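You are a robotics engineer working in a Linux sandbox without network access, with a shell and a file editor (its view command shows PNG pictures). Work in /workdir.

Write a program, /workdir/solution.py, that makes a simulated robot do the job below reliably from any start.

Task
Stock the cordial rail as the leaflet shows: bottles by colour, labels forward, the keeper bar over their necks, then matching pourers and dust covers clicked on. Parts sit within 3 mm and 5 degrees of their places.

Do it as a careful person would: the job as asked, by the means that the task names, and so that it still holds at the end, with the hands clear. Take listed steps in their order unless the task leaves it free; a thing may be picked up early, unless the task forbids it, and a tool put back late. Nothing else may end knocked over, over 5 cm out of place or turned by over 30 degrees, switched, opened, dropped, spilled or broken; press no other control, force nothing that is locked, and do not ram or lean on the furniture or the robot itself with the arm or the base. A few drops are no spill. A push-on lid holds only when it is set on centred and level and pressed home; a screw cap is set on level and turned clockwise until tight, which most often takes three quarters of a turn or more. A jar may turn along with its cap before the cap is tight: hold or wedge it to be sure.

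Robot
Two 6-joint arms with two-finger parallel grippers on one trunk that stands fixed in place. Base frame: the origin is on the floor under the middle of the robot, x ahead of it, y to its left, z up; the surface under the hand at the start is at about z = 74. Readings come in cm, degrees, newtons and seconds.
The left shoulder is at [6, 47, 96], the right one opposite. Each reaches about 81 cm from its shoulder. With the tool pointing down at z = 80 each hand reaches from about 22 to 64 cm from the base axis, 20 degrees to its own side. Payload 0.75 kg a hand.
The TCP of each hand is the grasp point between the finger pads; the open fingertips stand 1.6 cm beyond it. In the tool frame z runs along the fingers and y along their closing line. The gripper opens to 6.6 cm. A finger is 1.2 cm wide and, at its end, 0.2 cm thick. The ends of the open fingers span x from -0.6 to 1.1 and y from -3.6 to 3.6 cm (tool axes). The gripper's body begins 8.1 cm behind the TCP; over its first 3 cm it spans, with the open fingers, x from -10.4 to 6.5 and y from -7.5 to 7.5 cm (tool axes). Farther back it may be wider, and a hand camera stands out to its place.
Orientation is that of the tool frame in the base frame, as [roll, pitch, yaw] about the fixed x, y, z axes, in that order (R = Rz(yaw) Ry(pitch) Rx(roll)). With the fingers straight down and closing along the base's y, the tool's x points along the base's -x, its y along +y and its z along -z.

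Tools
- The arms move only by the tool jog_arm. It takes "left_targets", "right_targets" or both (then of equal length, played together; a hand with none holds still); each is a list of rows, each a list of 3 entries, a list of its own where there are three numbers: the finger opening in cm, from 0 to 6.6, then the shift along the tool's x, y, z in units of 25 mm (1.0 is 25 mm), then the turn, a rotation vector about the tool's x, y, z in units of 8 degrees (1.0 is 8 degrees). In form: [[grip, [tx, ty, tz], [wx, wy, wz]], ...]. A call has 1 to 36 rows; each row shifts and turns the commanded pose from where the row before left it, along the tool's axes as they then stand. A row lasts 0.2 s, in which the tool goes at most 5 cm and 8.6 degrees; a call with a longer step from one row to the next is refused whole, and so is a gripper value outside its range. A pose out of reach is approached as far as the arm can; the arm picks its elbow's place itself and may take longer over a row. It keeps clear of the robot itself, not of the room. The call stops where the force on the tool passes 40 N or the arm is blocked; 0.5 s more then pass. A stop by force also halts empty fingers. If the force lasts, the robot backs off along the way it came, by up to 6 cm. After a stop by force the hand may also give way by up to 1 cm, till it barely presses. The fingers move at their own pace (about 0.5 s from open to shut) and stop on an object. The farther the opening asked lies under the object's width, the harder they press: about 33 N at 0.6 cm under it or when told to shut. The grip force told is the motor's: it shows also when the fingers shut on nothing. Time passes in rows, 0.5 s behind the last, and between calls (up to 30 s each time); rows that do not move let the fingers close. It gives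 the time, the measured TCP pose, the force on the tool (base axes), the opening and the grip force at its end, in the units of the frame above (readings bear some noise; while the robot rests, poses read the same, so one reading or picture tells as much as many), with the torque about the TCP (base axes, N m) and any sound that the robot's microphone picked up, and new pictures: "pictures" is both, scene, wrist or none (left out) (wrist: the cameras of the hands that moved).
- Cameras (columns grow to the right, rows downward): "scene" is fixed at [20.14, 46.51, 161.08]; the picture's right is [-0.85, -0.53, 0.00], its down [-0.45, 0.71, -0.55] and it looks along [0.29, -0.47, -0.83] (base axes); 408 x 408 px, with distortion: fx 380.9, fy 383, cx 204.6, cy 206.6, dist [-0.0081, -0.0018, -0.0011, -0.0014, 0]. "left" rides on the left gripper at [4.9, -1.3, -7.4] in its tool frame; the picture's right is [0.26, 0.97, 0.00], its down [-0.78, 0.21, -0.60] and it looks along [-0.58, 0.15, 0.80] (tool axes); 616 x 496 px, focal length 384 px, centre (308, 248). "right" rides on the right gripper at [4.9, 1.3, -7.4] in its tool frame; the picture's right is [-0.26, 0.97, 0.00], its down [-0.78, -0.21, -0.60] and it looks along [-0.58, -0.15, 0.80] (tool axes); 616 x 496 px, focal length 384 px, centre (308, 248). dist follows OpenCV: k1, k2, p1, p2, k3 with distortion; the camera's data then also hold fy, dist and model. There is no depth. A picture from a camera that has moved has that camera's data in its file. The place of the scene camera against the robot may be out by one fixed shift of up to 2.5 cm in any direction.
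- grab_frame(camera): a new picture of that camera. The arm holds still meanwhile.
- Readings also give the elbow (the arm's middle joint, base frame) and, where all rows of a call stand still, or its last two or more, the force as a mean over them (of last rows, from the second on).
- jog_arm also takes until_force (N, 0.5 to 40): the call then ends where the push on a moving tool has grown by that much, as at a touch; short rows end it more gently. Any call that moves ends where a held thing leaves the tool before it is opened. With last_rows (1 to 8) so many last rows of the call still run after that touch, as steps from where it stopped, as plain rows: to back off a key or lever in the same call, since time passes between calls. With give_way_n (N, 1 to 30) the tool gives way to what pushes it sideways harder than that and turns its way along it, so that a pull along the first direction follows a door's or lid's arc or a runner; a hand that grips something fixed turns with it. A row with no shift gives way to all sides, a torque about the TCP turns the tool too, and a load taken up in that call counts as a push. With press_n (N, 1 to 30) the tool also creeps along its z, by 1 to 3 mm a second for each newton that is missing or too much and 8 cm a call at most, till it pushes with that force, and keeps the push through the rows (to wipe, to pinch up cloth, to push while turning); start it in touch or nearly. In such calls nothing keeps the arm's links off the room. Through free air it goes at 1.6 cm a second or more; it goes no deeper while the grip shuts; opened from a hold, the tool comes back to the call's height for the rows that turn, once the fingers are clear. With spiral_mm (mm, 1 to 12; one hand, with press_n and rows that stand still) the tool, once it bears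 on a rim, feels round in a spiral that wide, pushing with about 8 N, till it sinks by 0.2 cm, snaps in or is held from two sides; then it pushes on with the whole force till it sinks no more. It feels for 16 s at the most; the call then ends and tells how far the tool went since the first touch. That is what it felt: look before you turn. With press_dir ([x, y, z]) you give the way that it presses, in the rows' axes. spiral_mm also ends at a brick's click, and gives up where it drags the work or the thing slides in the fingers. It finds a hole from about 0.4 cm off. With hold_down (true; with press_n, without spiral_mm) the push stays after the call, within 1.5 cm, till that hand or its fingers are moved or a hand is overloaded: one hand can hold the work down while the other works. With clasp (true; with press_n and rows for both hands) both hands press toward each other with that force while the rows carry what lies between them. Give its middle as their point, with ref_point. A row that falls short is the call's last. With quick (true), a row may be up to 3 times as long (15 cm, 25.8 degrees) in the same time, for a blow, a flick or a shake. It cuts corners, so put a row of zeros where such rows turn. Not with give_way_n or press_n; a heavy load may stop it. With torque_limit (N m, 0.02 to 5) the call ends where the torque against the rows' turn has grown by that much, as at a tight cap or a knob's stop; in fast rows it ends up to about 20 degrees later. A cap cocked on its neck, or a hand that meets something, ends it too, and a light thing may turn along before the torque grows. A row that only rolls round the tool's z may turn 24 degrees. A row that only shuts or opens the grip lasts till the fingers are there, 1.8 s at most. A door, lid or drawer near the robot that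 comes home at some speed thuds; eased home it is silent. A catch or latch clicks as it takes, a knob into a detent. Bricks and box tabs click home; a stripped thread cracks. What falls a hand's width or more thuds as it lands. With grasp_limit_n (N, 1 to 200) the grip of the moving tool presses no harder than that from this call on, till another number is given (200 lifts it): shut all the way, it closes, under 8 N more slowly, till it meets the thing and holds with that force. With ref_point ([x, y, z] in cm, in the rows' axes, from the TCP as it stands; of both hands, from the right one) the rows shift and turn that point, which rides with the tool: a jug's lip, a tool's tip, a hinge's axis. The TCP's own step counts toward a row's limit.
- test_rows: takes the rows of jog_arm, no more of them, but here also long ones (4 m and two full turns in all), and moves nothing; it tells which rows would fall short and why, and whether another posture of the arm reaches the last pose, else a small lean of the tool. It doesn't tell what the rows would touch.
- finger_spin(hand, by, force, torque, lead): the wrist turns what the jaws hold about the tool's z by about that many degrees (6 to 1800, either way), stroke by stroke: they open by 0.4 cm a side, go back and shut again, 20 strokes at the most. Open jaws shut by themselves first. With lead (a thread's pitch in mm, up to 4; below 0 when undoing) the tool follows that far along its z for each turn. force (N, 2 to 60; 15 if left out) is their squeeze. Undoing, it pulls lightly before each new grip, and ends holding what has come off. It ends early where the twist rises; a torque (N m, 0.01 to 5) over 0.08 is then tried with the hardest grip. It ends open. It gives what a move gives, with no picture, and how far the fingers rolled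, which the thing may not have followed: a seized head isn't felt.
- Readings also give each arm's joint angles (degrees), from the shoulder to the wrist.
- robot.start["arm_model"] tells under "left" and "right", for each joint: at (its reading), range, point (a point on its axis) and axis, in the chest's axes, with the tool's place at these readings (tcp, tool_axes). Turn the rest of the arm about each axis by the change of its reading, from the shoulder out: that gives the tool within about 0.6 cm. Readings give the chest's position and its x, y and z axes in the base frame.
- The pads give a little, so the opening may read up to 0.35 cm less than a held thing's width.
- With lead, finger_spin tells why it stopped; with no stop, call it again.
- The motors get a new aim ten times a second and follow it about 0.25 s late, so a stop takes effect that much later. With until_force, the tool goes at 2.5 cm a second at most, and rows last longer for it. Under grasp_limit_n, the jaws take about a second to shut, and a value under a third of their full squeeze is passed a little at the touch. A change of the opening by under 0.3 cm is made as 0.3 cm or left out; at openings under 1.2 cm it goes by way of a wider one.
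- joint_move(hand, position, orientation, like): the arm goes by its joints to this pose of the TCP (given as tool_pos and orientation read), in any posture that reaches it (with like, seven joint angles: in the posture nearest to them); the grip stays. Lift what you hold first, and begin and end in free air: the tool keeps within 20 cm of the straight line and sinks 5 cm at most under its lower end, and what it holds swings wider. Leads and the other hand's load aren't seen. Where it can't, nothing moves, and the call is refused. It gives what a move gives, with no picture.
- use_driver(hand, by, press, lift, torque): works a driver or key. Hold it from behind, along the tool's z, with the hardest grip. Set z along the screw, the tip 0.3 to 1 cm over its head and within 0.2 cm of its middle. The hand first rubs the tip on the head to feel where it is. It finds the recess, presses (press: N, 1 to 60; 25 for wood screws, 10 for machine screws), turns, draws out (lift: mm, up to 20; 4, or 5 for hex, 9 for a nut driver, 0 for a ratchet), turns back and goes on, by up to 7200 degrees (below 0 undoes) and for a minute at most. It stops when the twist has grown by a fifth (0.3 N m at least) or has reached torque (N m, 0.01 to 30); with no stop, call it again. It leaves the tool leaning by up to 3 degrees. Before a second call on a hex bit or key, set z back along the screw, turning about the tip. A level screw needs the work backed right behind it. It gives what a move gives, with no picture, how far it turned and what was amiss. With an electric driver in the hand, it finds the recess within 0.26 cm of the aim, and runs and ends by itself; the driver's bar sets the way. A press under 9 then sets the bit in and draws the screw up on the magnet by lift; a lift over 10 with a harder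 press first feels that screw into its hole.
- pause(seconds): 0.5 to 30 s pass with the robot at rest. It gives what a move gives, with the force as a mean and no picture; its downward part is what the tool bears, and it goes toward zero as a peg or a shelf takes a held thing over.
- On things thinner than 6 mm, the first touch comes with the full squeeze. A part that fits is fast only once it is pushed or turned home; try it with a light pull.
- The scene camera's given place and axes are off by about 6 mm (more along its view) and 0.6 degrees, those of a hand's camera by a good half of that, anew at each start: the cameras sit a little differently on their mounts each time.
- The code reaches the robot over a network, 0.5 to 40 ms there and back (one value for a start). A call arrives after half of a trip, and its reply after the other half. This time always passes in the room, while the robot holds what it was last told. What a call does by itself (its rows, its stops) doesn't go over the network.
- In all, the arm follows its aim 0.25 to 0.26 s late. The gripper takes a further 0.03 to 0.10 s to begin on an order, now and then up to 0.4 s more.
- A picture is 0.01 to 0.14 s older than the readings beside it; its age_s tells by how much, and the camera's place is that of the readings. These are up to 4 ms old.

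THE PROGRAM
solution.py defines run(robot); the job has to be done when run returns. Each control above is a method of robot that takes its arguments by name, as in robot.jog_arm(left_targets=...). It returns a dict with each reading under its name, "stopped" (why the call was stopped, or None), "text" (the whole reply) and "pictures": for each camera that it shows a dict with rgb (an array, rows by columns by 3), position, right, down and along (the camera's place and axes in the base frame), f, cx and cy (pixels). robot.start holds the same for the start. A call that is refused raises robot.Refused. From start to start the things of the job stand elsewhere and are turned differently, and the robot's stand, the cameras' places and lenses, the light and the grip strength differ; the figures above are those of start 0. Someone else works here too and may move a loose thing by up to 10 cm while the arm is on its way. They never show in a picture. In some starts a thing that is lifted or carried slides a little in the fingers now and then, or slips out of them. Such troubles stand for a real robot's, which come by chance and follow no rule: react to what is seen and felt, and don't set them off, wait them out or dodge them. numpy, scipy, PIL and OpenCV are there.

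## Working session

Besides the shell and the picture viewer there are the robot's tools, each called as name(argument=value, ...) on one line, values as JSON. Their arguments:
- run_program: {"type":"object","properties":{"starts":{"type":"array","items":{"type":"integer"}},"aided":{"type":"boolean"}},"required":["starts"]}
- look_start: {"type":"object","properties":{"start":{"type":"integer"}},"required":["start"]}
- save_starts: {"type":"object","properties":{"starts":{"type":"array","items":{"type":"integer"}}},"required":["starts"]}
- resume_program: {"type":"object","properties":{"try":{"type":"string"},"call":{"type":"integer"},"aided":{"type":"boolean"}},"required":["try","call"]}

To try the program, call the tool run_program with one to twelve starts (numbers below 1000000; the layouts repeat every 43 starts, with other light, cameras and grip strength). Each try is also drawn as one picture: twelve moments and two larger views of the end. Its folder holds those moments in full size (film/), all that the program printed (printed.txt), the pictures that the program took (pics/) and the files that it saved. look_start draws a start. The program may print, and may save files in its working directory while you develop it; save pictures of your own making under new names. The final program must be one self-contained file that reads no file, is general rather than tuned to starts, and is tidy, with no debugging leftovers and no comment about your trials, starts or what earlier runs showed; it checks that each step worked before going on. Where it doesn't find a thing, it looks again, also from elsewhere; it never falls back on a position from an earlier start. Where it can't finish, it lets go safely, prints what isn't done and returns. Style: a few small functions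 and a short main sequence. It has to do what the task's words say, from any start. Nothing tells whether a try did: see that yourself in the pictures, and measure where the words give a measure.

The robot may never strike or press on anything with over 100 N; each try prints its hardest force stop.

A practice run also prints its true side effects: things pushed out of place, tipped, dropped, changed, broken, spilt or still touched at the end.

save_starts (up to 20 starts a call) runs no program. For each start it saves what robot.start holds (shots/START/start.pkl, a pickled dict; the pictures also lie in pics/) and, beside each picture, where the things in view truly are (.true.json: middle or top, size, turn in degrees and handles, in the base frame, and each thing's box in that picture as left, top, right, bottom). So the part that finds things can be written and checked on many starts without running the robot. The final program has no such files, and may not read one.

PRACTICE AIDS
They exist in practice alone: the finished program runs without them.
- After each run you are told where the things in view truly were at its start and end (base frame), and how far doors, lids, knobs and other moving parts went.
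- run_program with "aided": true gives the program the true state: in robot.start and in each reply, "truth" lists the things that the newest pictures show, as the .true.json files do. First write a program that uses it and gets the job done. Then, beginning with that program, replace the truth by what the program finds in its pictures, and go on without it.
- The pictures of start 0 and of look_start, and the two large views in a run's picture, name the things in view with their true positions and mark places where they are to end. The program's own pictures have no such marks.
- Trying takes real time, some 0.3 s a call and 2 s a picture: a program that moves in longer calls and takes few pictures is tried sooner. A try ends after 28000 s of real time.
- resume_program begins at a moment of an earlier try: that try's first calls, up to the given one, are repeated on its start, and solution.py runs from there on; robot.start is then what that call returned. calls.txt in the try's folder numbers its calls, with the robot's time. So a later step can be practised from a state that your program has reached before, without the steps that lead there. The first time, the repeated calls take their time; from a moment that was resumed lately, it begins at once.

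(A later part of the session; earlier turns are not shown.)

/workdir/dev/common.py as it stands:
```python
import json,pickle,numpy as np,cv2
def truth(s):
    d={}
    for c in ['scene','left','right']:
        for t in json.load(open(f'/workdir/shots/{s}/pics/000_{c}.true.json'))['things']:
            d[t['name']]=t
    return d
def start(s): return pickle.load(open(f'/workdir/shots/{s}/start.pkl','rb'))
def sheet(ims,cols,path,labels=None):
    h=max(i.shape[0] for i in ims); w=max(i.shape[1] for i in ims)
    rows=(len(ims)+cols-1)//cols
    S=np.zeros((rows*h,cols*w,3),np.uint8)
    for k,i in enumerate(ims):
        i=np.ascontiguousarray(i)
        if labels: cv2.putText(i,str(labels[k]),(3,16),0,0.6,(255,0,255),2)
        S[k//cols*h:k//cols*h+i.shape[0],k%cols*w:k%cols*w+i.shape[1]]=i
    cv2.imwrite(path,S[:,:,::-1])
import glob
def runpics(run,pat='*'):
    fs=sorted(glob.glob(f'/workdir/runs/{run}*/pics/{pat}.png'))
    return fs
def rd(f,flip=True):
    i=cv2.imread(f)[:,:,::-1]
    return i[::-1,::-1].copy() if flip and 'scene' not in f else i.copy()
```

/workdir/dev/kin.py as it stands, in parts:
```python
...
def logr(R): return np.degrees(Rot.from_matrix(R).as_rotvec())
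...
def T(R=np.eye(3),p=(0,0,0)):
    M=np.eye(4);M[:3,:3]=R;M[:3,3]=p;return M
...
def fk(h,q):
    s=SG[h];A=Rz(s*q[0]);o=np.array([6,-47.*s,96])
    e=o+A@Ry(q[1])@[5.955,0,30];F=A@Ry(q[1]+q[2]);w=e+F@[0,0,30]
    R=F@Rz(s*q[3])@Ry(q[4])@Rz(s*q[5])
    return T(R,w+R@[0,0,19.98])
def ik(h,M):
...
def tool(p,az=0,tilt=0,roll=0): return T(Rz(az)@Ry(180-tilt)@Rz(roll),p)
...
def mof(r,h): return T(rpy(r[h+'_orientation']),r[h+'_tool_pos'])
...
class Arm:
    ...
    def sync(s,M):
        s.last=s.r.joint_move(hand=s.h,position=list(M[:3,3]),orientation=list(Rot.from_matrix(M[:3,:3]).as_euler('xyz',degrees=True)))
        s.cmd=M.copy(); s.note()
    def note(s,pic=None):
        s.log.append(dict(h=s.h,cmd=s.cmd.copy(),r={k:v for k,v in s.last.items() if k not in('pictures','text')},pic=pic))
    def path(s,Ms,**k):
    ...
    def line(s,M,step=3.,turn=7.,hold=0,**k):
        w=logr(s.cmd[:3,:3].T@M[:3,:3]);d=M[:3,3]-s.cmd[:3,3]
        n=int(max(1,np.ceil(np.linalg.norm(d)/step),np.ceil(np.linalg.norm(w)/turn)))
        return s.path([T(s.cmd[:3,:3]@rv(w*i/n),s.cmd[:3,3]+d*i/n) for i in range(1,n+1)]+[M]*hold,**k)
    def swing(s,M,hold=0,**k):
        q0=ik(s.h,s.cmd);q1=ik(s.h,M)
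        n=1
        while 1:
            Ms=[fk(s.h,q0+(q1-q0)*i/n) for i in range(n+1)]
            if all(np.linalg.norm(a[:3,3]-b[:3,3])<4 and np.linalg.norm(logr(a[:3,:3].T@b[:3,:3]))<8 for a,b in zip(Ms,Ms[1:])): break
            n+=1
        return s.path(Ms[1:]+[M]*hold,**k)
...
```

View /workdir/tmp/a.png

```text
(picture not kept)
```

```bash
cd /workdir/dev; cat > fr2.py <<'E'
from kin import *
def jac(h,q):
    M=fk(h,q);J=[]
    for e in np.eye(6):
        N=fk(h,q+e*1e-3);J.append(np.r_[(N[:3,3]-M[:3,3])/100,np.radians(logr(N[:3,:3]@M[:3,:3].T))]/np.radians(1e-3))
    return np.array(J).T
log=pickle.load(open('../runs/010_start7/log.pkl','rb'))
for key in[('left',0),('left',1),('right',0)]:
    L=[l for l in log if l.get('tag')==key];h=key[0]
    q=np.array([ik(h,mof(l['r'],h)) for l in L]);c=np.array([ik(h,l['cmd']) for l in L])
    tau=np.array([jac(h,a).T@np.r_[l['r'][h+'_force'],l['r'][h+'_torque']] for a,l in zip(q,L)])
    print(key,q[0])
    for j in range(6):
        x=(c-q)[:,j];p=np.polyfit(x,tau[:,j],1);print(' j',j,'lag mean %.2f sd %.2f'%(x.mean(),x.std()),'tau mean %.2f sd %.2f'%(tau[:,j].mean(),tau[:,j].std()),'fit',p,'res %.3f'%np.std(tau[:,j]-np.polyval(p,x)))
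    if key==('left',0):
        for i in range(1,28): print(c[i]-c[i-1],q[i]-q[i-1],(c-q)[i],tau[i])
print(L[0]['r'])
E
python3 fr2.py
```

```text
('left', 0) [33.7  38.06 50.74 -0.06 93.21  3.99]
 j 0 lag mean -0.03 sd 0.22 tau mean 0.08 sd 0.26 fit [-0.5   0.07] res 0.236
 j 1 lag mean -1.20 sd 0.50 tau mean 0.49 sd 0.97 fit [-0.5  -0.11] res 0.935
 j 2 lag mean -0.84 sd 0.46 tau mean 0.38 sd 1.82 fit [1.59 1.7 ] res 1.673
 j 3 lag mean 0.02 sd 0.16 tau mean 0.02 sd 0.11 fit [-0.16  0.02] res 0.111
 j 4 lag mean 0.09 sd 0.38 tau mean 0.10 sd 1.55 fit [-2.7   0.34] res 1.174
 j 5 lag mean 0.11 sd 0.33 tau mean -0.01 sd 0.08 fit [-0.2   0.01] res 0.036
[-0.    0.1  -0.8  -0.    0.15  0.15] [-0.04  0.09 -0.49  0.28  0.18 -0.02] [-0.22 -0.86 -0.8  -0.07 -0.03 -0.14] [-0.13  0.62  2.37 -0.05  2.1   0.05]
[-0.4   0.8   0.    0.6   0.07  0.3 ] [-0.23  0.3  -0.04  0.39 -0.39 -0.01] [-0.39 -0.36 -0.76  0.13  0.43  0.18] [ 0.14 -0.99 -0.48  0.    0.12 -0.01]
[-0.1 -0.4 -0.1  0.3 -0.6  1.2] [-0.22 -0.01 -0.16  0.31 -0.07  0.89] [-0.27 -0.76 -0.7   0.13 -0.1   0.49] [-0.05  1.07  2.82 -0.08  2.25 -0.07]
[ 0.05 -0.2  -0.4  -0.07 -0.15  1.2 ] [ 0.01  0.16 -0.46 -0.14 -0.4   1.5 ] [-0.23 -1.11 -0.63  0.19  0.15  0.19] [ 0.1  -0.49 -1.06  0.04 -0.77 -0.11]
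[ 0.4  -0.4  -0.8   0.07 -0.3   0.6 ] [-0.03  0.01 -1.09  0.21  0.25  0.29] [ 0.2  -1.53 -0.34  0.06 -0.39  0.5 ] [-0.23  1.52  1.8  -0.19  0.95 -0.09]
[-0.2   0.05 -0.8   0.   -1.2   0.3 ] [ 0.01 -0.06 -0.48  0.1  -1.09  0.49] [-0.01 -1.41 -0.66 -0.04 -0.5   0.31] [-0.1   1.46  1.72 -0.12  1.   -0.08]
[-0.8   0.8  -0.8   0.    0.    0.15] [-0.65  0.   -0.64 -0.01 -0.27  0.04] [-0.16 -0.62 -0.82 -0.03 -0.23  0.42] [ 0.16  0.91  2.73  0.06  2.37 -0.05]
[-0.8  0.4 -0.1 -1.2  0.   0.3] [-0.94  0.33 -0.13 -1.02 -0.27  0.13] [-0.02 -0.55 -0.79 -0.2   0.04  0.59] [ 0.51 -0.05  0.89  0.2   1.02 -0.09]
[-0.1   0.   -0.   -0.15  0.6   0.07] [-0.03  0.26 -0.29 -0.48  1.01  0.06] [-0.09 -0.8  -0.5   0.13 -0.36  0.61] [-0.05  1.32  2.88 -0.07  2.25 -0.08]
[-0.2   0.   -0.1   0.3   0.6   0.15] [-0.13  0.14 -0.24  0.36  0.56  0.28] [-0.16 -0.94 -0.36  0.07 -0.32  0.47] [ 0.71  0.65  2.04  0.21  1.75 -0.12]
[-0.05 -0.1  -0.8   0.3   1.2   0.08] [ 0.01 -0.15  0.22  0.04  0.22  0.11] [-0.21 -0.89 -1.38  0.34  0.66  0.44] [-0.11  0.5   1.3  -0.13  1.06 -0.07]
[-0.05 -0.4  -0.4   0.   -0.    0.15] [-0.11  0.07 -1.17  0.34  0.65  0.21] [-0.15 -1.36 -0.61 -0.    0.01  0.38] [ 0.31  1.82  2.24  0.06  1.28 -0.05]
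[-0.2  -0.1  -0.05 -0.15  0.3   0.15] [-0.2   0.07 -0.33 -0.    0.26  0.1 ] [-0.15 -1.53 -0.33 -0.15  0.04  0.44] [ 0.04  0.83  1.05 -0.03  0.6  -0.04]
[ 0.  -0.8 -0.8 -0.6 -0.   0.6] [-0.   -0.46 -0.2  -0.66 -0.26  0.45] [-0.14 -1.87 -0.94 -0.09  0.31  0.58] [ 0.23 -0.22 -2.6   0.11 -2.63 -0.12]
[ 0.   -0.1  -0.2  -0.08  0.08  0.  ] [-0.01 -0.11 -0.08  0.03  0.39 -0.01] [-0.13 -1.86 -1.06 -0.2  -0.    0.59] [ 0.5   1.42  1.04  0.17  0.25 -0.1 ]
[-0.   -0.8  -0.1  -0.15  0.6   0.07] [-0.03 -0.31 -0.4  -0.01  0.72  0.36] [-0.1  -2.35 -0.75 -0.33 -0.12  0.31] [-0.11  1.95  0.83 -0.04 -0.31 -0.11]
[ 0.    0.8  -0.2   0.15  1.2   1.2 ] [ 0.03 -0.01 -0.46 -0.12  1.2   1.01] [-0.13 -1.54 -0.49 -0.07 -0.12  0.5 ] [-0.06  1.22  1.61 -0.01  0.97 -0.13]
[0.8  0.05 0.   1.2  0.6  0.6 ] [ 0.38 -0.03 -0.02  0.96  0.39  0.78] [ 0.29 -1.46 -0.47  0.17  0.09  0.31] [-0.02  0.19 -0.68 -0.07 -0.85 -0.05]
[ 0.05  0.1  -0.2   1.2   0.6  -0.08] [ 0.23  0.   -0.46  1.02  0.98  0.17] [ 0.11 -1.36 -0.22  0.35 -0.28  0.07] [-0.27  1.89  2.51 -0.18  1.6  -0.04]
[ 0.1   0.8  -0.1   0.08 -0.08 -1.2 ] [ 0.18  0.52 -0.56  0.26  0.32 -0.67] [ 0.03 -1.08  0.25  0.16 -0.68 -0.46] [-0.19  0.3   1.42 -0.04  1.43  0.09]
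[ 0.    0.1  -0.1   0.15 -1.2   0.15] [ 0.02  0.1   0.06  0.35 -1.04 -0.07] [ 0.01 -1.08  0.09 -0.04 -0.84 -0.24] [0.44 1.89 3.27 0.07 2.5  0.09]
[-0.05  0.8  -0.05  0.6   0.    0.3 ] [-0.    0.25  0.03  0.36 -0.55  0.02] [-0.04 -0.53  0.    0.2  -0.29  0.04] [-0.4  -1.02 -0.59 -0.2   0.01 -0.05]
[-0.2  0.4  0.  -0.3 -1.2  0.3] [-0.02  0.58  0.18  0.   -1.28  0.12] [-0.22 -0.71 -0.18 -0.11 -0.22  0.22] [ 0.29 -0.03  1.09  0.12  1.22 -0.07]
[ 0.4  0.  -0.4 -0.3  0.6  0. ] [-0.01  0.22 -0.15 -0.46  0.21 -0.04] [ 0.18 -0.93 -0.43  0.05  0.17  0.25] [-0.08 -0.76 -0.43 -0.01 -0.06 -0.03]
[ 0.2  -0.2   0.05  0.15 -1.2  -1.2 ] [ 0.13  0.02 -0.07  0.29 -0.78 -0.78] [ 0.26 -1.15 -0.31 -0.08 -0.25 -0.16] [-0.06 -1.1  -1.54 -0.02 -1.01  0.09]
[ 0.    0.    0.2   0.15  0.   -0.  ] [-0.01 -0.05  0.78  0.03 -0.53 -0.03] [ 0.27 -1.1  -0.89  0.03  0.28 -0.14] [ 0.22 -0.87 -2.15  0.1  -1.79  0.09]
[ 0.2  -0.2   0.    0.3   0.15  0.  ] [ 0.22 -0.03  0.56  0.17 -0.15 -0.08] [ 0.25 -1.27 -1.46  0.17  0.58 -0.06] [-0.13 -0.39 -1.82 -0.05 -1.77  0.02]
('left', 1) [41.75 37.49 66.71  1.2  33.88 -0.06]
 j 0 lag mean 0.11 sd 0.23 tau mean -0.02 sd 0.35 fit [-0.5   0.03] res 0.326
 j 1 lag mean -1.14 sd 0.52 tau mean -0.09 sd 0.86 fit [-0.96 -1.19] res 0.698
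 j 2 lag mean -0.65 sd 0.40 tau mean -0.28 sd 1.23 fit [-1.96 -1.56] res 0.937
 j 3 lag mean -0.01 sd 0.26 tau mean 0.01 sd 0.11 fit [-0.11  0.01] res 0.102
 j 4 lag mean -0.09 sd 0.28 tau mean -0.17 sd 0.74 fit [-0.71 -0.24] res 0.709
 j 5 lag mean 0.05 sd 0.34 tau mean 0.01 sd 0.06 fit [-0.1   0.01] res 0.053
('right', 0) [ 33.74   8.05 120.08  -2.3   33.33   5.09]
 j 0 lag mean -0.02 sd 0.28 tau mean 0.10 sd 0.27 fit [-0.52  0.08] res 0.226
 j 1 lag mean -0.66 sd 0.43 tau mean -0.12 sd 0.72 fit [-0.9  -0.71] res 0.608
 j 2 lag mean -0.43 sd 0.40 tau mean -0.24 sd 1.31 fit [-2.87 -1.48] res 0.606
 j 3 lag mean 0.04 sd 0.23 tau mean 0.03 sd 0.10 fit [-0.15  0.04] res 0.097
 j 4 lag mean 0.03 sd 0.25 tau mean -0.12 sd 0.64 fit [-0.1  -0.12] res 0.640
 j 5 lag mean -0.02 sd 0.22 tau mean 0.01 sd 0.04 fit [-0.06  0.01] res 0.040
{'stopped': None, 'time': 125.6, 'left_tool_pos': [39.24, 39.39, 91.21], 'left_orientation': [177.9, -5.1, 177.1], 'left_force': [-0.4, -0.8, 1.9], 'left_torque': [0.0, -0.04, 0.03], 'left_width': 6.59, 'left_finger_force': 0.1, 'left_joint angles': [13.6, 6.8, 0.0, 111.0, -1.2, 67.7, 11.0], 'left_elbow': [15.21, 44.8, 125.1], 'right_tool_pos': [39.55, -25.12, 87.41], 'right_orientation': [-179.8, 18.6, -149.6], 'right_force': [-0.7, -0.5, 2.2], 'right_torque': [0.06, -0.06, -0.02], 'right_width': 6.59, 'right_finger_force': 0.1, 'right_joint angles': [33.7, 8.0, 0.0, 120.1, -2.2, 33.3, 5.0], 'right_elbow': [14.38, -41.38, 124.89], "right joints allow a turn about the tool's z of": [170.0, -180.0], 'chest position': [-0.02, -0.01, 96.01], 'chest axes': [[1.0, 0.0, 0.0], [0.0, 1.0, 0.0], [0.0, 0.0, 1.0]], 'truth': [{'name': 'cordial rail', 'centre': [45.9, 6.5, 81.1], 'size': [29.6, 7.2, 14.2], 'yaw': -166.0, 'tilt': 0, 'foot_top_z': [74.0, 88.2]},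 {'name': 'keeper bar', 'centre': [47.7, -7.8, 76.2], 'size': [29.4, 3.8, 0.5], 'yaw': -6.0, 'tilt': 0, 'foot_top_z': [76.0, 76.5]}, {'name': 'apple cordial bottle', 'centre': [39.3, 44.4, 81.8], 'size': [4.8, 4.8, 14.0], 'yaw': -85.0, 'tilt': 0, 'foot_top_z': [74.8, 88.8]}, {'name': 'cherry cordial bottle', 'centre': [49.0, 36.8, 81.8], 'size': [4.8, 4.8, 14.0], 'yaw': -85.0, 'tilt': 0, 'foot_top_z': [74.8, 88.8]}, {'name': 'lemon cordial bottle', 'centre': [48.2, 45.2, 81.8], 'size': [4.8, 4.8, 14.0], 'yaw': -85.0, 'tilt': 0, 'foot_top_z': [74.8, 88.8]}, {'name': 'blueberry cordial bottle', 'centre': [40.0, 36.0, 81.8], 'size': [4.8, 4.8, 14.0], 'yaw': -85.0, 'tilt': 0, 'foot_top_z': [74.8, 88.8]}, {'name': 'green pourer', 'centre': [49.9, -14.6, 78.3], 'size': [2.8, 2.8, 6.3], 'yaw': -96.0, 'tilt': 0, 'foot_top_z': [75.1, 81.4]}, {'name': 'green dust cover', 'centre': [39.2, -19.8, 75.5], 'size': [1.6, 1.6, 4.2], 'yaw': 123.0, 'tilt': 93, 'foot_top_z': [74.3, 76.6]}, {'name': 'red pourer', 'centre': [34.9, -10.8, 76.1], 'size': [2.8, 2.8, 6.3], 'yaw': 67.0, 'tilt': 93, 'foot_top_z': [74.3, 77.8]}, {'name': 'red dust cover', 'centre': [55.2, -21.4, 76.9], 'size': [1.6, 1.6, 4.2], 'yaw': -96.0, 'tilt': 0, 'foot_top_z': [74.8, 78.9]}, {'name': 'yellow pourer', 'centre': [63.2, -18.9, 75.3], 'size': [2.8, 2.8, 6.3], 'yaw': -38.0, 'tilt': 93, 'foot_top_z': [73.5, 77.0]}, {'name': 'yellow dust cover', 'centre': [45.8, -18.8, 75.5], 'size': [1.6, 1.6, 4.2], 'yaw': 149.0, 'tilt': 93, 'foot_top_z': [74.3, 76.6]}, {'name': 'blue pourer', 'centre': [44.0, -14.0, 78.3], 'size': [2.8, 2.8, 6.3], 'yaw': -96.0, 'tilt': 0, 'foot_top_z': [75.1, 81.4]}, {'name': 'blue dust cover', 'centre': [51.3, -21.0, 75.5], 'size': [1.6, 1.6, 4.2], 'yaw': 174.0, 'tilt': 93, 'foot_top_z': [74.3, 76.6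]}, {'name': 'bottle board', 'centre': [44.1, 40.6, 74.6], 'size': [16.0, 17.0, 1.3], 'yaw': -85.0, 'tilt': 0, 'foot_top_z': [74.0, 75.3]}, {'name': 'pourer board', 'centre': [47.0, -14.3, 75.4], 'size': [18.0, 30.0, 2.8], 'yaw': -96.0, 'tilt': 0, 'foot_top_z': [74.0, 76.8]}]}
```

```bash
cd /workdir; cat dev/kin.py > solution.py; cat >> solution.py <<'E'
def run(robot):
    log=[];L=Arm(robot,'left',log);R=Arm(robot,'right',log)
    def tag(t): log[-1]['tag']=t
    L.sync(tool([35,25,104]));R.sync(tool([35,-25,104]))
    for k,M in enumerate([tool([50,18,98],-30,0),tool([55,3,97],-42,50)]):
        L.swing(M);tag(('arrive',k))
        for i in range(4): L.path([M]);tag(('zero',k))
        for i in range(2): L.last=robot.pause(seconds=1);L.note();tag(('pause',k))
        for ax in range(3):
            for d in(1,-1):
                for i in range(8):
                    M=T(p=np.eye(3)[ax]*.06*d)@M;L.path([M]*4);tag(('step',k,ax,d))
    L.swing(tool([35,25,104]))
    R.grip=0
    for k,(p,az,ti) in enumerate([([38,-38,80],15,0),([62,-36,80],10,50)]):
        R.swing(tool([p[0],p[1],95],az,ti));R.line(tool(p,az,ti),hold=2);tag(('above',k))
        M=R.cmd
        for i in range(32):
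            M=T(p=[0,0,-.3 if i>5 else -.5])@M;r=R.path([M]*3);tag(('press',k))
            if r['stopped'] or r['right_force'][2]>30: break
        for i in range(10):
            M=T(p=[0,0,.4])@R.cmd;r=R.path([M]*3);tag(('release',k))
        R.line(tool([p[0],p[1],90],az,ti));R.line(tool([p[0],p[1],77.5],az,ti),hold=2);tag(('above',k))
        for n in(5,10,20,30):
            r=R.path([R.cmd]*10,press_n=n,press_dir=list(R.cmd[:3,:3].T@[0,0,-1]));tag(('pressn',k,n));print(r['text'][:300] if n==5 else '',r['stopped'])
        R.cmd=R.M;R.line(tool([p[0],p[1],95],az,ti));tag(('up',k))
    pickle.dump(log,open('log.pkl','wb'))
E
python3 - <<'E'
import sys;sys.path.insert(0,'dev')
from common import *
for s in (7,10,12): print(s,{k:v['centre'] for k,v in truth(s).items() if v['centre'][1]<-24})
E
```

```text
7 {}
10 {'green dust cover': [39.8, -26.3, 75.5], 'red dust cover': [57.6, -24.9, 75.5], 'yellow dust cover': [44.2, -25.4, 75.5], 'blue dust cover': [53.3, -24.3, 75.5]}
12 {'green dust cover': [39.1, -27.5, 76.9], 'red dust cover': [57.1, -27.0, 76.9], 'yellow pourer': [66.1, -28.8, 75.3], 'yellow dust cover': [45.1, -27.3, 76.9], 'blue dust cover': [48.5, -25.3, 75.5]}
```

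run_program(starts=[7])

```text
start 7: the program ran to its end; ended at 255 s after 197 calls; force stops 2, the hardest at 42 N; side effects: none; picture: runs/011_start7/film.png
truly, at the start (base frame, cm): cordial rail middle [45.9, 6.5, 81.1], turned -166.0 degrees; keeper bar middle [47.7, -7.8, 76.2], turned -6.0 degrees; apple cordial bottle middle [39.3, 44.4, 81.8], turned -85.0 degrees; cherry cordial bottle middle [49.0, 36.8, 81.8], turned -85.0 degrees; lemon cordial bottle middle [48.2, 45.2, 81.8], turned -85.0 degrees; blueberry cordial bottle middle [40.0, 36.0, 81.8], turned -85.0 degrees; green pourer middle [49.9, -14.6, 78.3], turned -96.0 degrees; green dust cover middle [39.2, -19.8, 75.5], turned 123.0 degrees; red pourer middle [34.9, -10.8, 76.1], turned 67.0 degrees; red dust cover middle [55.2, -21.4, 76.9], turned -96.0 degrees; yellow pourer middle [63.2, -18.9, 75.3], turned -38.0 degrees; yellow dust cover middle [45.8, -18.8, 75.5], turned 149.0 degrees; blue pourer middle [44.0, -14.0, 78.3], turned -96.0 degrees; blue dust cover middle [51.3, -21.0, 75.5], turned 174.0 degrees; pourer board middle [47.0, -14.3, 75.4], turned -96.0 degrees; bottle board middle [44.1, 40.6, 74.6], turned -85.0 degrees
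truly, at the end (base frame, cm): cordial rail middle [45.9, 6.5, 81.1], turned -166.0 degrees; keeper bar middle [47.7, -7.8, 76.2], turned -6.0 degrees; apple cordial bottle middle [39.3, 44.4, 81.8], turned -85.0 degrees; cherry cordial bottle middle [49.0, 36.8, 81.8], turned -85.0 degrees; lemon cordial bottle middle [48.2, 45.2, 81.8], turned -85.0 degrees; blueberry cordial bottle middle [40.0, 36.0, 81.8], turned -85.0 degrees; green pourer middle [49.9, -14.6, 78.3], turned -96.0 degrees; green dust cover middle [39.2, -19.8, 75.5], turned 123.0 degrees; red pourer middle [34.9, -10.8, 76.1], turned 67.0 degrees; red dust cover middle [55.2, -21.4, 76.9], turned -96.0 degrees; yellow pourer middle [63.2, -18.9, 75.3], turned -38.0 degrees; yellow dust cover middle [45.8, -18.8, 75.5], turned 149.0 degrees; blue pourer middle [44.0, -14.0, 78.3], turned -96.0 degrees; blue dust cover middle [51.3, -21.0, 75.5], turned 174.0 degrees; sugar tin middle [53.5, -46.0, 74.9], turned -90.0 degrees; pourer board middle [47.0, -14.3, 75.4], turned -96.0 degrees
time: 182.1
left_tool_pos: [35.04, 25.13, 103.2]
left_orientation: [179.0, -1.0, 179.8]
left_force: [1.7, -1.2, 0.2]
left_mean force: [1.76, -1.19, -0.18]
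left_torque: [-0.01, 0.02, -0.05]
left_width: 6.59
left_finger_force: 0.1
left_joint angles: [37.1, 1.9, 0.0, 93.1, -0.1, 86.5, 36.8]
left_elbow: None
 None
 None
 None
STOP stopped in row 6 (right hand): the force on the tool passed its limit at 42 N (the readings are from after the stop); the commanded pose is now the measured one
time: 247.1
left_tool_pos: [35.02, 25.21, 103.34]
left_orientation: [179.1, -0.9, 179.9]
left_force: [0.7, -0.3, -1.4]
left_mean force: [0.33, -0.04, -0.13]
left_torque: [-0.01, 0.0, -0.01]
left_width: 6.59
left_finger_force: 0.1
left_joint angles: [37.0, 1.7, 0.0, 93.1, -0.2, 86.5, 36.9]
left_elbow None
 None
 None
STOP stopped in row 3 (right hand): the force on the tool passed its limit at 40 N (the readings are from after the stop); the commanded pose is now the measured one
 stopped in row 3 (right hand): the force on the tool passed its limit at 40 N (the readings are from after the stop); the commanded pose is now the measured one
```

```bash
cd /workdir/dev; cat > fr3.py <<'E'
from kin import *
log=pickle.load(open('../runs/011_start7/log.pkl','rb'))
prev=None
for l in log:
    t=l.get('tag')
    if not t: continue
    h=l['h'];M=mof(l['r'],h);q=ik(h,M);c=ik(h,l['cmd'])
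    if t[0] in('arrive','zero','pause') : print(t,(M[:3,3]-l['cmd'][:3,3])*10,c-q)
for k in(0,1):
  for ax in range(3):
    for d in(1,-1):
        L=[l for l in log if l.get('tag')==('step',k,ax,d)]
        print(k,ax,d,' '.join('%.1f,%.1f,%.1f'%tuple((mof(l['r'],'left')[:3,3]-l['cmd'][:3,3])*10) for l in L))
for l in log:
    t=l.get('tag')
    if not t or l['h']=='left': continue
    h=l['h'];M=mof(l['r'],h);q=ik(h,M);c=ik(h,l['cmd'])
    print(t[0][:3],'%.1f'%l['cmd'][2,3],M[:3,3],c-q,l['r'].get('right_mean force'),l['r']['right_torque'])
E
python3 fr3.py
```

```text
('arrive', 0) [ -2.7  -0.3 -11.3] [-0.23 -0.51 -1.27  0.12  0.57 -0.53]
('zero', 0) [ -2.3  -0.5 -11.2] [-0.23 -0.64 -1.02  0.12  0.45 -0.52]
('zero', 0) [ -2.2  -0.5 -11.2] [-0.22 -0.66 -0.98  0.12  0.43 -0.52]
('zero', 0) [ -2.4  -0.7 -11.2] [-0.25 -0.65 -1.01  0.12  0.45 -0.55]
('zero', 0) [ -2.4  -0.7 -11.2] [-0.25 -0.65 -1.01  0.12  0.45 -0.55]
('pause', 0) [ -2.2  -0.7 -11.1] [-0.24 -0.7  -0.9   0.12  0.39 -0.53]
('pause', 0) [ -2.1  -0.7 -11.1] [-0.23 -0.72 -0.86  0.12  0.37 -0.53]
('arrive', 1) [ -1.5   1.  -25.6] [-0.09 -2.13  0.23  0.5  -1.09 -0.64]
('zero', 1) [ -1.3   0.9 -25.5] [-0.1  -2.14  0.2   0.64 -0.97 -0.65]
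('zero', 1) [ -1.4   0.9 -25.4] [-0.11 -2.12  0.19  0.66 -0.97 -0.66]
('zero', 1) [ -1.5   1.  -25.3] [-0.11 -2.08  0.14  0.66 -0.96 -0.66]
('zero', 1) [ -1.5   1.  -25.2] [-0.11 -2.07  0.15  0.65 -0.98 -0.66]
('pause', 1) [ -1.7   1.  -25. ] [-0.12 -2.    0.    0.68 -0.81 -0.7 ]
('pause', 1) [ -1.8   1.  -24.7] [-0.13 -1.96  0.    0.7  -0.84 -0.71]
0 0 1 -2.6,-0.6,-11.1 -3.0,-0.2,-9.6 -3.6,-0.1,-9.5 -3.5,-0.5,-10.1 -3.2,-0.8,-9.9 -3.6,-0.8,-9.9 -3.3,-0.9,-9.7 -3.6,-0.7,-9.7
0 0 -1 -2.9,-0.6,-9.8 -2.2,-0.6,-9.8 -1.2,-0.7,-10.6 -0.7,-0.6,-10.8 -0.5,0.0,-13.4 0.1,0.0,-13.5 -0.1,0.4,-15.3 0.3,0.4,-15.2
0 1 1 0.3,-0.2,-15.1 -0.4,-0.7,-17.8 -1.3,-0.7,-19.2 -1.4,-1.3,-19.0 -1.5,-1.7,-19.6 -2.5,-1.3,-20.2 -2.6,-1.5,-20.4 -2.7,-1.5,-20.6
0 1 -1 -2.5,-0.5,-20.4 -2.5,0.1,-20.2 -2.5,0.7,-19.9 -2.6,1.4,-19.6 -2.7,2.1,-19.0 -2.9,2.8,-18.7 -2.4,2.8,-16.7 -2.3,3.2,-16.5
0 2 1 -1.4,2.8,-14.0 -1.3,2.7,-14.4 -1.5,2.6,-13.6 -1.4,2.5,-14.0 -1.4,2.0,-12.0 -1.4,1.8,-12.5 -1.4,1.7,-13.0 -1.9,2.0,-13.4
0 2 -1 -1.9,1.9,-12.7 -1.8,2.1,-12.1 -1.8,2.0,-11.4 -1.7,1.9,-10.7 -0.6,1.0,-10.2 -0.4,1.0,-11.3 -0.3,0.9,-10.9 -0.4,0.9,-10.5
1 0 1 -2.4,1.0,-24.5 -2.9,1.1,-24.2 -3.7,0.9,-23.9 -4.4,0.5,-23.4 -5.0,0.3,-23.1 -4.4,0.9,-22.3 -4.8,0.9,-21.9 -5.4,0.7,-21.8
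1 0 -1 -4.6,0.7,-21.5 -3.9,0.7,-21.3 -2.9,0.8,-20.8 -2.1,1.1,-21.3 -1.6,1.4,-21.6 -1.1,1.4,-21.7 -0.5,1.5,-21.7 0.1,1.7,-21.7
1 1 1 -0.5,1.5,-23.3 -1.1,1.5,-25.1 -1.2,0.9,-25.0 -1.5,0.3,-25.3 -1.6,-0.2,-25.3 -2.1,-0.5,-25.8 -2.1,-1.0,-25.7 -2.5,-1.2,-26.7
1 1 -1 -2.5,-0.5,-26.5 -2.5,0.2,-26.3 -2.3,1.0,-25.9 -2.3,1.7,-25.7 -2.3,2.3,-25.4 -2.5,3.3,-25.6 -1.9,3.4,-24.1 -1.2,3.9,-22.4
1 2 1 -1.2,3.9,-22.8 -1.4,3.8,-22.9 -1.4,3.7,-23.2 -1.4,3.6,-23.6 -1.7,3.7,-24.2 -1.7,3.5,-24.4 -1.6,3.4,-24.7 -1.9,3.5,-25.3
1 2 -1 -1.7,3.4,-24.4 -1.7,3.3,-23.5 -1.6,3.2,-22.4 -1.6,3.1,-21.6 -1.4,2.8,-20.7 -1.2,2.4,-19.6 -1.2,2.4,-19.0 -1.2,2.4,-18.4
abo 80.0 [ 37.82 -38.05  79.63] [-0.06 -0.43 -0.36  0.15  0.59 -0.28] [1.52, 0.47, 2.37] [-0.01, 0.09, -0.12]
pre 79.5 [ 37.85 -38.02  79.19] [-0.09 -0.44 -0.17  0.15  0.31 -0.32] [1.4, 0.48, 2.46] [-0.01, 0.07, -0.05]
pre 79.0 [ 37.87 -38.04  78.65] [-0.05 -0.53 -0.14  0.16  0.36 -0.28] [0.98, 0.95, 2.03] [-0.01, 0.07, -0.06]
pre 78.5 [ 37.89 -38.05  78.21] [-0.03 -0.46 -0.08  0.16  0.24 -0.25] [0.77, 0.86, 2.38] [-0.03, 0.06, -0.13]
pre 78.0 [ 37.88 -38.03  77.77] [-0.06 -0.32 -0.15  0.17  0.27 -0.3 ] [1.23, 0.92, 2.54] [-0.01, 0.06, -0.08]
pre 77.5 [ 37.79 -38.05  77.31] [-0.07 -0.27 -0.11  0.16 -0.12 -0.3 ] [-0.3, 0.31, 2.33] [0.04, 0.11, -0.08]
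pre 77.0 [ 37.81 -38.05  76.77] [-0.06 -0.33 -0.14  0.17  0.07 -0.3 ] [-0.09, 0.11, 2.08] [-0.01, 0.12, -0.04]
pre 76.7 [ 37.85 -38.05  76.47] [-0.04 -0.37 -0.05  0.17  0.02 -0.29] [0.48, -0.48, 2.77] [-0.02, 0.07, -0.02]
pre 76.4 [ 37.84 -38.02  76.16] [-0.1  -0.39 -0.05  0.17  0.04 -0.24] [-0.09, -0.13, 2.09] [0.01, 0.06, -0.01]
pre 76.1 [ 37.83 -38.05  75.85] [-0.05 -0.39 -0.08  0.18  0.07 -0.2 ] [0.02, 0.07, 2.41] [0.0, 0.05, 0.0]
pre 75.8 [ 37.86 -38.03  75.57] [-0.07 -0.36 -0.08  0.18  0.14 -0.23] [1.06, 0.29, 2.25] [-0.01, 0.1, -0.08]
pre 75.5 [ 37.87 -38.04  75.54] [-0.05  0.14 -0.15  0.19 -0.19 -0.21] [-1.46, -0.94, 11.04] [-0.05, 0.15, -0.07]
pre 75.2 [ 37.88 -38.04  75.52] [-0.05  0.62 -0.14  0.19 -0.68 -0.21] [-5.83, -2.55, 20.92] [-0.05, 0.12, -0.06]
pre 74.9 [ 37.88 -38.04  75.49] [-0.05  1.09 -0.16  0.19 -1.13 -0.21] [-8.38, -3.51, 28.41] [-0.08, 0.29, -0.04]
pre 74.6 [ 37.89 -38.05  75.47] [-0.03  1.58 -0.17  0.19 -1.61 -0.19] [-10.99, -3.85, 34.87] [-0.1, 0.3, -0.05]
rel 75.0 [ 37.88 -38.05  75.49] [-0.03  0.92 -0.16  0.19 -0.96 -0.19] [-7.34, -1.86, 28.44] [-0.04, 0.19, -0.01]
rel 75.4 [ 37.86 -38.04  75.51] [-0.06  0.27 -0.17  0.19 -0.3  -0.22] [-3.51, -0.24, 16.59] [0.01, -0.01, 0.02]
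rel 75.8 [ 37.85 -38.03  75.54] [-0.08 -0.4  -0.1   0.18  0.2  -0.23] [1.01, 1.36, 4.78] [0.01, -0.07, -0.01]
rel 76.2 [ 37.6  -38.1   75.54] [-0.07 -1.12 -0.06  0.16  0.07 -0.21] [1.63, 0.97, -2.44] [0.04, -0.03, -0.04]
rel 76.6 [ 37.42 -38.16  75.73] [-0.05 -1.42 -0.19  0.15  0.11 -0.18] [2.15, 0.67, -3.96] [0.02, -0.05, -0.05]
rel 77.0 [ 37.46 -38.16  76.19] [-0.04 -1.31 -0.2   0.15  0.11 -0.16] [2.81, 1.01, -4.2] [0.04, -0.07, -0.07]
rel 77.4 [ 37.47 -38.15  76.51] [-0.05 -1.45 -0.2   0.14  0.24 -0.17] [2.53, 0.73, -3.87] [0.06, -0.07, -0.06]
rel 77.8 [ 37.41 -38.16  76.94] [-0.06 -1.39 -0.2   0.14 -0.01 -0.17] [2.49, 0.53, -4.33] [0.04, -0.05, -0.04]
rel 78.2 [ 37.38 -38.16  77.28] [-0.07 -1.45 -0.29  0.13  0.14 -0.18] [2.19, 0.59, -4.06] [0.01, -0.09, -0.04]
rel 78.6 [ 37.42 -38.17  77.72] [-0.04 -1.32 -0.39  0.14  0.31 -0.15] [2.9, 1.21, -3.96] [0.01, -0.1, -0.02]
abo 77.5 [ 37.94 -38.02  77.46] [-0.05 -0.08  0.01  0.17 -0.14 -0.19] [1.66, 0.28, 2.17] [-0.01, 0.08, 0.01]
pre 77.5 [ 37.92 -38.05  75.54] [-0.01 -3.36 -0.03  0.18  3.09 -0.17] [0.59, -0.12, 3.34] [-0.01, 0.13, -0.1]
pre 77.5 [ 37.92 -38.05  75.53] [-0.01 -3.34 -0.11  0.19  3.25 -0.17] [-0.83, -0.44, 12.73] [-0.09, 0.17, -0.01]
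pre 77.5 [ 37.93 -38.05  75.51] [-0.01 -3.39 -0.09  0.19  3.27 -0.17] [-3.79, -1.44, 21.38] [-0.06, 0.28, 0.0]
pre 77.5 [ 37.94 -38.06  75.49] [ 0.01 -3.39 -0.15  0.19  3.44 -0.15] [-7.9, -2.89, 32.3] [-0.1, 0.28, 0.0]
up 95.0 [ 37.46 -38.17  92.82] [-0.07 -1.94 -2.23  0.19  2.16 -0.15] None [0.01, -0.04, -0.08]
abo 80.0 [ 61.95 -35.77  87.73] [  -0.04   10.41    0.99 -148.21    9.84  148.61] None [-0.09, 0.09, -0.02]
pre 79.5 [ 61.95 -35.78  87.27] [   0.06   10.59    0.81 -148.22   11.04  148.75] [0.85, 1.43, 1.97] [-0.07, 0.08, -0.03]
pre 79.0 [ 61.92 -35.69  86.61] [   0.04   10.54    0.62 -104.72   12.31  105.17] [0.0, 0.95, 2.02] [-0.06, 0.09, -0.04]
pre 78.5 [ 61.9  -35.65  86.17] [   0.09   10.75    0.42 -339.32   12.59  339.75] [0.04, 1.21, 2.21] [-0.07, 0.09, 0.01]
pre 78.0 [ 61.88 -35.79  85.65] [   0.33   10.91    0.04 -336.29   12.32  336.82] [0.13, 1.11, 2.38] [0.03, -0.02, 0.02]
pre 77.5 [ 61.82 -35.77  85.08] [   0.35   11.02   -0.3  -339.33   12.17  339.81] [0.72, 1.09, 2.16] [-0.02, 0.13, 0.0]
pre 77.0 [ 61.79 -35.71  84.71] [   0.3    11.32   -0.64 -342.23   12.03  342.7 ] [1.12, 0.7, 2.34] [0.02, 0.13, -0.04]
pre 76.7 [ 61.77 -35.76  84.29] [   0.27   11.27   -0.82 -348.12   11.95  348.57] [0.56, -0.38, 2.3] [0.01, 0.14, -0.05]
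pre 76.4 [ 61.79 -35.75  84.  ] [   0.26   11.32   -0.91 -349.1    11.91  349.54] [0.19, -0.19, 2.42] [-0.01, 0.11, -0.07]
pre 76.1 [ 61.76 -35.78  83.67] [   0.26   11.4    -1.09 -350.86   11.91  351.24] [-0.12, -0.32, 2.39] [0.02, 0.12, -0.02]
pre 75.8 [ 61.7  -35.78  83.14] [   0.25   11.24   -1.22 -351.39   11.93  351.76] [-2.42, -1.05, 2.84] [-0.04, 0.1, -0.01]
pre 75.5 [ 61.75 -35.75  83.05] [   0.18   11.5    -1.41 -353.5    11.71  353.77] [-0.68, -0.86, 2.23] [-0.02, 0.1, 0.03]
pre 75.2 [ 61.75 -35.79  82.71] [   0.24   11.53   -1.51 -353.25   11.72  353.55] [-1.28, -0.62, 3.04] [-0.03, 0.14, -0.01]
pre 74.9 [ 61.81 -35.78  82.56] [   0.24   11.7    -1.69 -353.66   11.42  353.97] [0.71, -0.52, 2.85] [0.04, 0.03, -0.03]
pre 74.6 [ 61.76 -35.76  82.27] [   0.2    11.83   -1.9  -354.11   11.45  354.4 ] [0.49, -0.51, 2.69] [0.0, 0.14, -0.04]
pre 74.3 [ 61.71 -35.79  81.8 ] [   0.23   11.74   -2.   -354.     11.55  354.31] [-0.64, -0.66, 2.18] [0.0, 0.11, -0.04]
pre 74.0 [ 61.74 -35.78  81.66] [   0.22   11.96   -2.26 -354.35   11.22  354.93] [-0.09, 0.54, 2.45] [-0.05, 0.12, -0.06]
pre 73.7 [ 61.72 -35.76  81.28] [   0.2    11.93   -2.38 -354.42   11.17  354.92] [-0.38, -0.45, 2.65] [-0.03, 0.14, -0.01]
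pre 73.4 [ 61.68 -35.79  81.06] [   0.25   12.16   -2.66 -353.87   11.1   354.29] [0.17, -0.41, 2.24] [0.0, 0.11, 0.0]
pre 73.1 [ 61.69 -35.78  80.76] [   0.24   12.2    -2.78 -354.1    11.02  354.52] [0.05, -0.96, 2.22] [-0.02, 0.11, -0.05]
pre 72.8 [ 61.67 -35.79  80.51] [   0.25   12.35   -3.   -354.21   10.96  354.63] [-0.42, -0.62, 2.41] [-0.02, 0.13, -0.04]
pre 72.5 [ 61.62 -35.82  79.97] [   0.24   12.14   -3.14 -354.88   10.81  355.23] [-1.39, -1.31, 3.02] [0.0, 0.12, -0.03]
pre 72.2 [ 61.59 -35.83  79.7 ] [   0.25   12.26   -3.43 -355.02   10.53  355.37] [-0.94, -1.0, 2.43] [-0.03, 0.1, -0.01]
pre 71.9 [ 61.55 -35.86  79.29] [   0.28   12.2    -3.68 -355.02   10.23  355.4 ] [-0.79, -0.64, 2.53] [0.03, 0.12, 0.0]
pre 71.6 [ 61.51 -35.84  79.04] [   0.26   12.37   -3.87 -354.87   10.31  355.37] [-1.97, 0.0, 2.66] [0.0, 0.08, -0.06]
pre 71.3 [ 61.51 -35.87  78.74] [   0.28   12.42   -4.04 -355.17   10.19  355.56] [-2.4, -1.09, 3.02] [-0.01, 0.11, 0.02]
pre 71.0 [ 61.43 -35.88  78.26] [   0.27   12.3    -4.29 -355.31    9.92  355.69] [-2.63, -0.86, 3.16] [0.02, 0.13, 0.01]
pre 70.7 [ 61.44 -35.89  78.14] [   0.29   12.61   -4.47 -355.3    10.04  355.7 ] [-1.66, -1.28, 2.93] [0.02, 0.14, -0.04]
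pre 70.4 [ 61.41 -35.88  77.76] [   0.27   12.56   -4.66 -355.48    9.8   355.87] [-2.76, -1.11, 3.03] [-0.04, 0.13, 0.0]
pre 70.1 [ 61.36 -35.89  77.53] [   0.27   12.76   -4.97 -355.55    9.7   355.95] [-2.45, -0.76, 3.09] [0.02, 0.11, -0.03]
pre 69.8 [ 61.33 -35.93  77.21] [   0.28   12.83   -5.15 -355.92    9.68  356.25] [-2.88, -1.18, 3.31] [-0.01, 0.1, -0.02]
pre 69.5 [ 61.27 -35.94  76.86] [   0.26   12.87   -5.39 -356.14    9.59  356.52] [-4.92, -0.43, 3.5] [0.05, 0.11, -0.1]
pre 69.2 [ 61.27 -35.93  76.57] [   0.25   12.94   -5.49 -356.22    9.66  356.59] [-5.18, -1.1, 3.27] [0.01, 0.13, -0.04]
rel 69.6 [ 61.28 -35.93  76.58] [   0.28   12.28   -5.12 -355.87    9.37  356.4 ] [-0.54, -0.08, -0.28] [0.04, -0.05, -0.01]
rel 70.0 [ 61.16 -35.97  76.45] [   0.28   11.62   -4.81 -355.97    9.53  356.35] [0.87, -0.63, -2.99] [0.08, -0.11, -0.05]
rel 70.4 [ 61.13 -35.99  76.53] [   0.3    11.16   -4.44 -355.78    9.73  356.17] [2.3, 0.31, -4.91] [0.04, -0.07, -0.06]
rel 70.8 [ 61.13 -35.97  76.75] [   0.29   10.85   -4.14 -355.52    9.82  356.31] [2.8, 0.86, -4.79] [0.0, -0.12, 0.04]
rel 71.2 [ 61.31 -35.95  77.5 ] [   0.33   11.08   -3.83 -355.16    9.97  355.9 ] [4.66, 1.09, -4.9] [-0.06, -0.05, 0.05]
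rel 71.6 [ 61.32 -35.95  77.89] [   0.28   11.01   -3.63 -355.78   10.1   356.48] [4.7, 1.77, -4.9] [0.03, -0.11, 0.02]
rel 72.0 [ 61.32 -35.95  78.28] [   0.28   10.95   -3.39 -355.65   10.37  356.35] [4.62, 1.94, -5.2] [0.02, -0.11, -0.03]
rel 72.4 [ 61.39 -35.93  78.75] [   0.26   10.9    -3.1  -355.76   10.52  356.23] [5.17, 1.36, -4.87] [-0.02, -0.11, 0.05]
rel 72.8 [ 61.45 -35.96  79.13] [   0.35   10.74   -2.84 -354.74   10.52  355.35] [5.56, 1.2, -5.07] [0.04, -0.12, -0.04]
rel 73.2 [ 61.46 -35.93  79.62] [   0.33   10.8    -2.64 -354.53   10.77  355.32] [6.12, 2.29, -4.84] [-0.01, -0.08, -0.02]
abo 76.3 [ 61.12 -35.61  76.27] [0. 0. 0. 0. 0. 0.] None [0.04, -0.07, 0.0]
pre 76.3 [ 61.26 -35.69  76.26] [ 0.3  -0.24  0.02  2.17 -0.83 -1.7 ] [-6.78, -0.71, 7.69] [0.01, 0.01, -0.01]
pre 76.3 [ 61.33 -35.65  76.24] [ 0.29 -0.38  0.13  2.29 -1.07 -1.95] [-11.27, -2.02, 12.34] [0.03, 0.12, 0.03]
pre 76.3 [ 61.45 -35.64  76.18] [ 0.31 -0.71  0.17  2.3  -1.95 -1.99] [-19.7, -3.47, 20.65] [-0.03, 0.27, -0.09]
pre 76.3 [ 61.57 -35.59  76.29] [0. 0. 0. 0. 0. 0.] [-24.22, -4.05, 25.9] [-0.02, -0.01, -0.02]
up 95.0 [ 61.76 -36.13  93.48] [ 0.11 -1.2  -0.43 -0.49 -0.06  0.32] None [0.0, -0.04, -0.02]
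```

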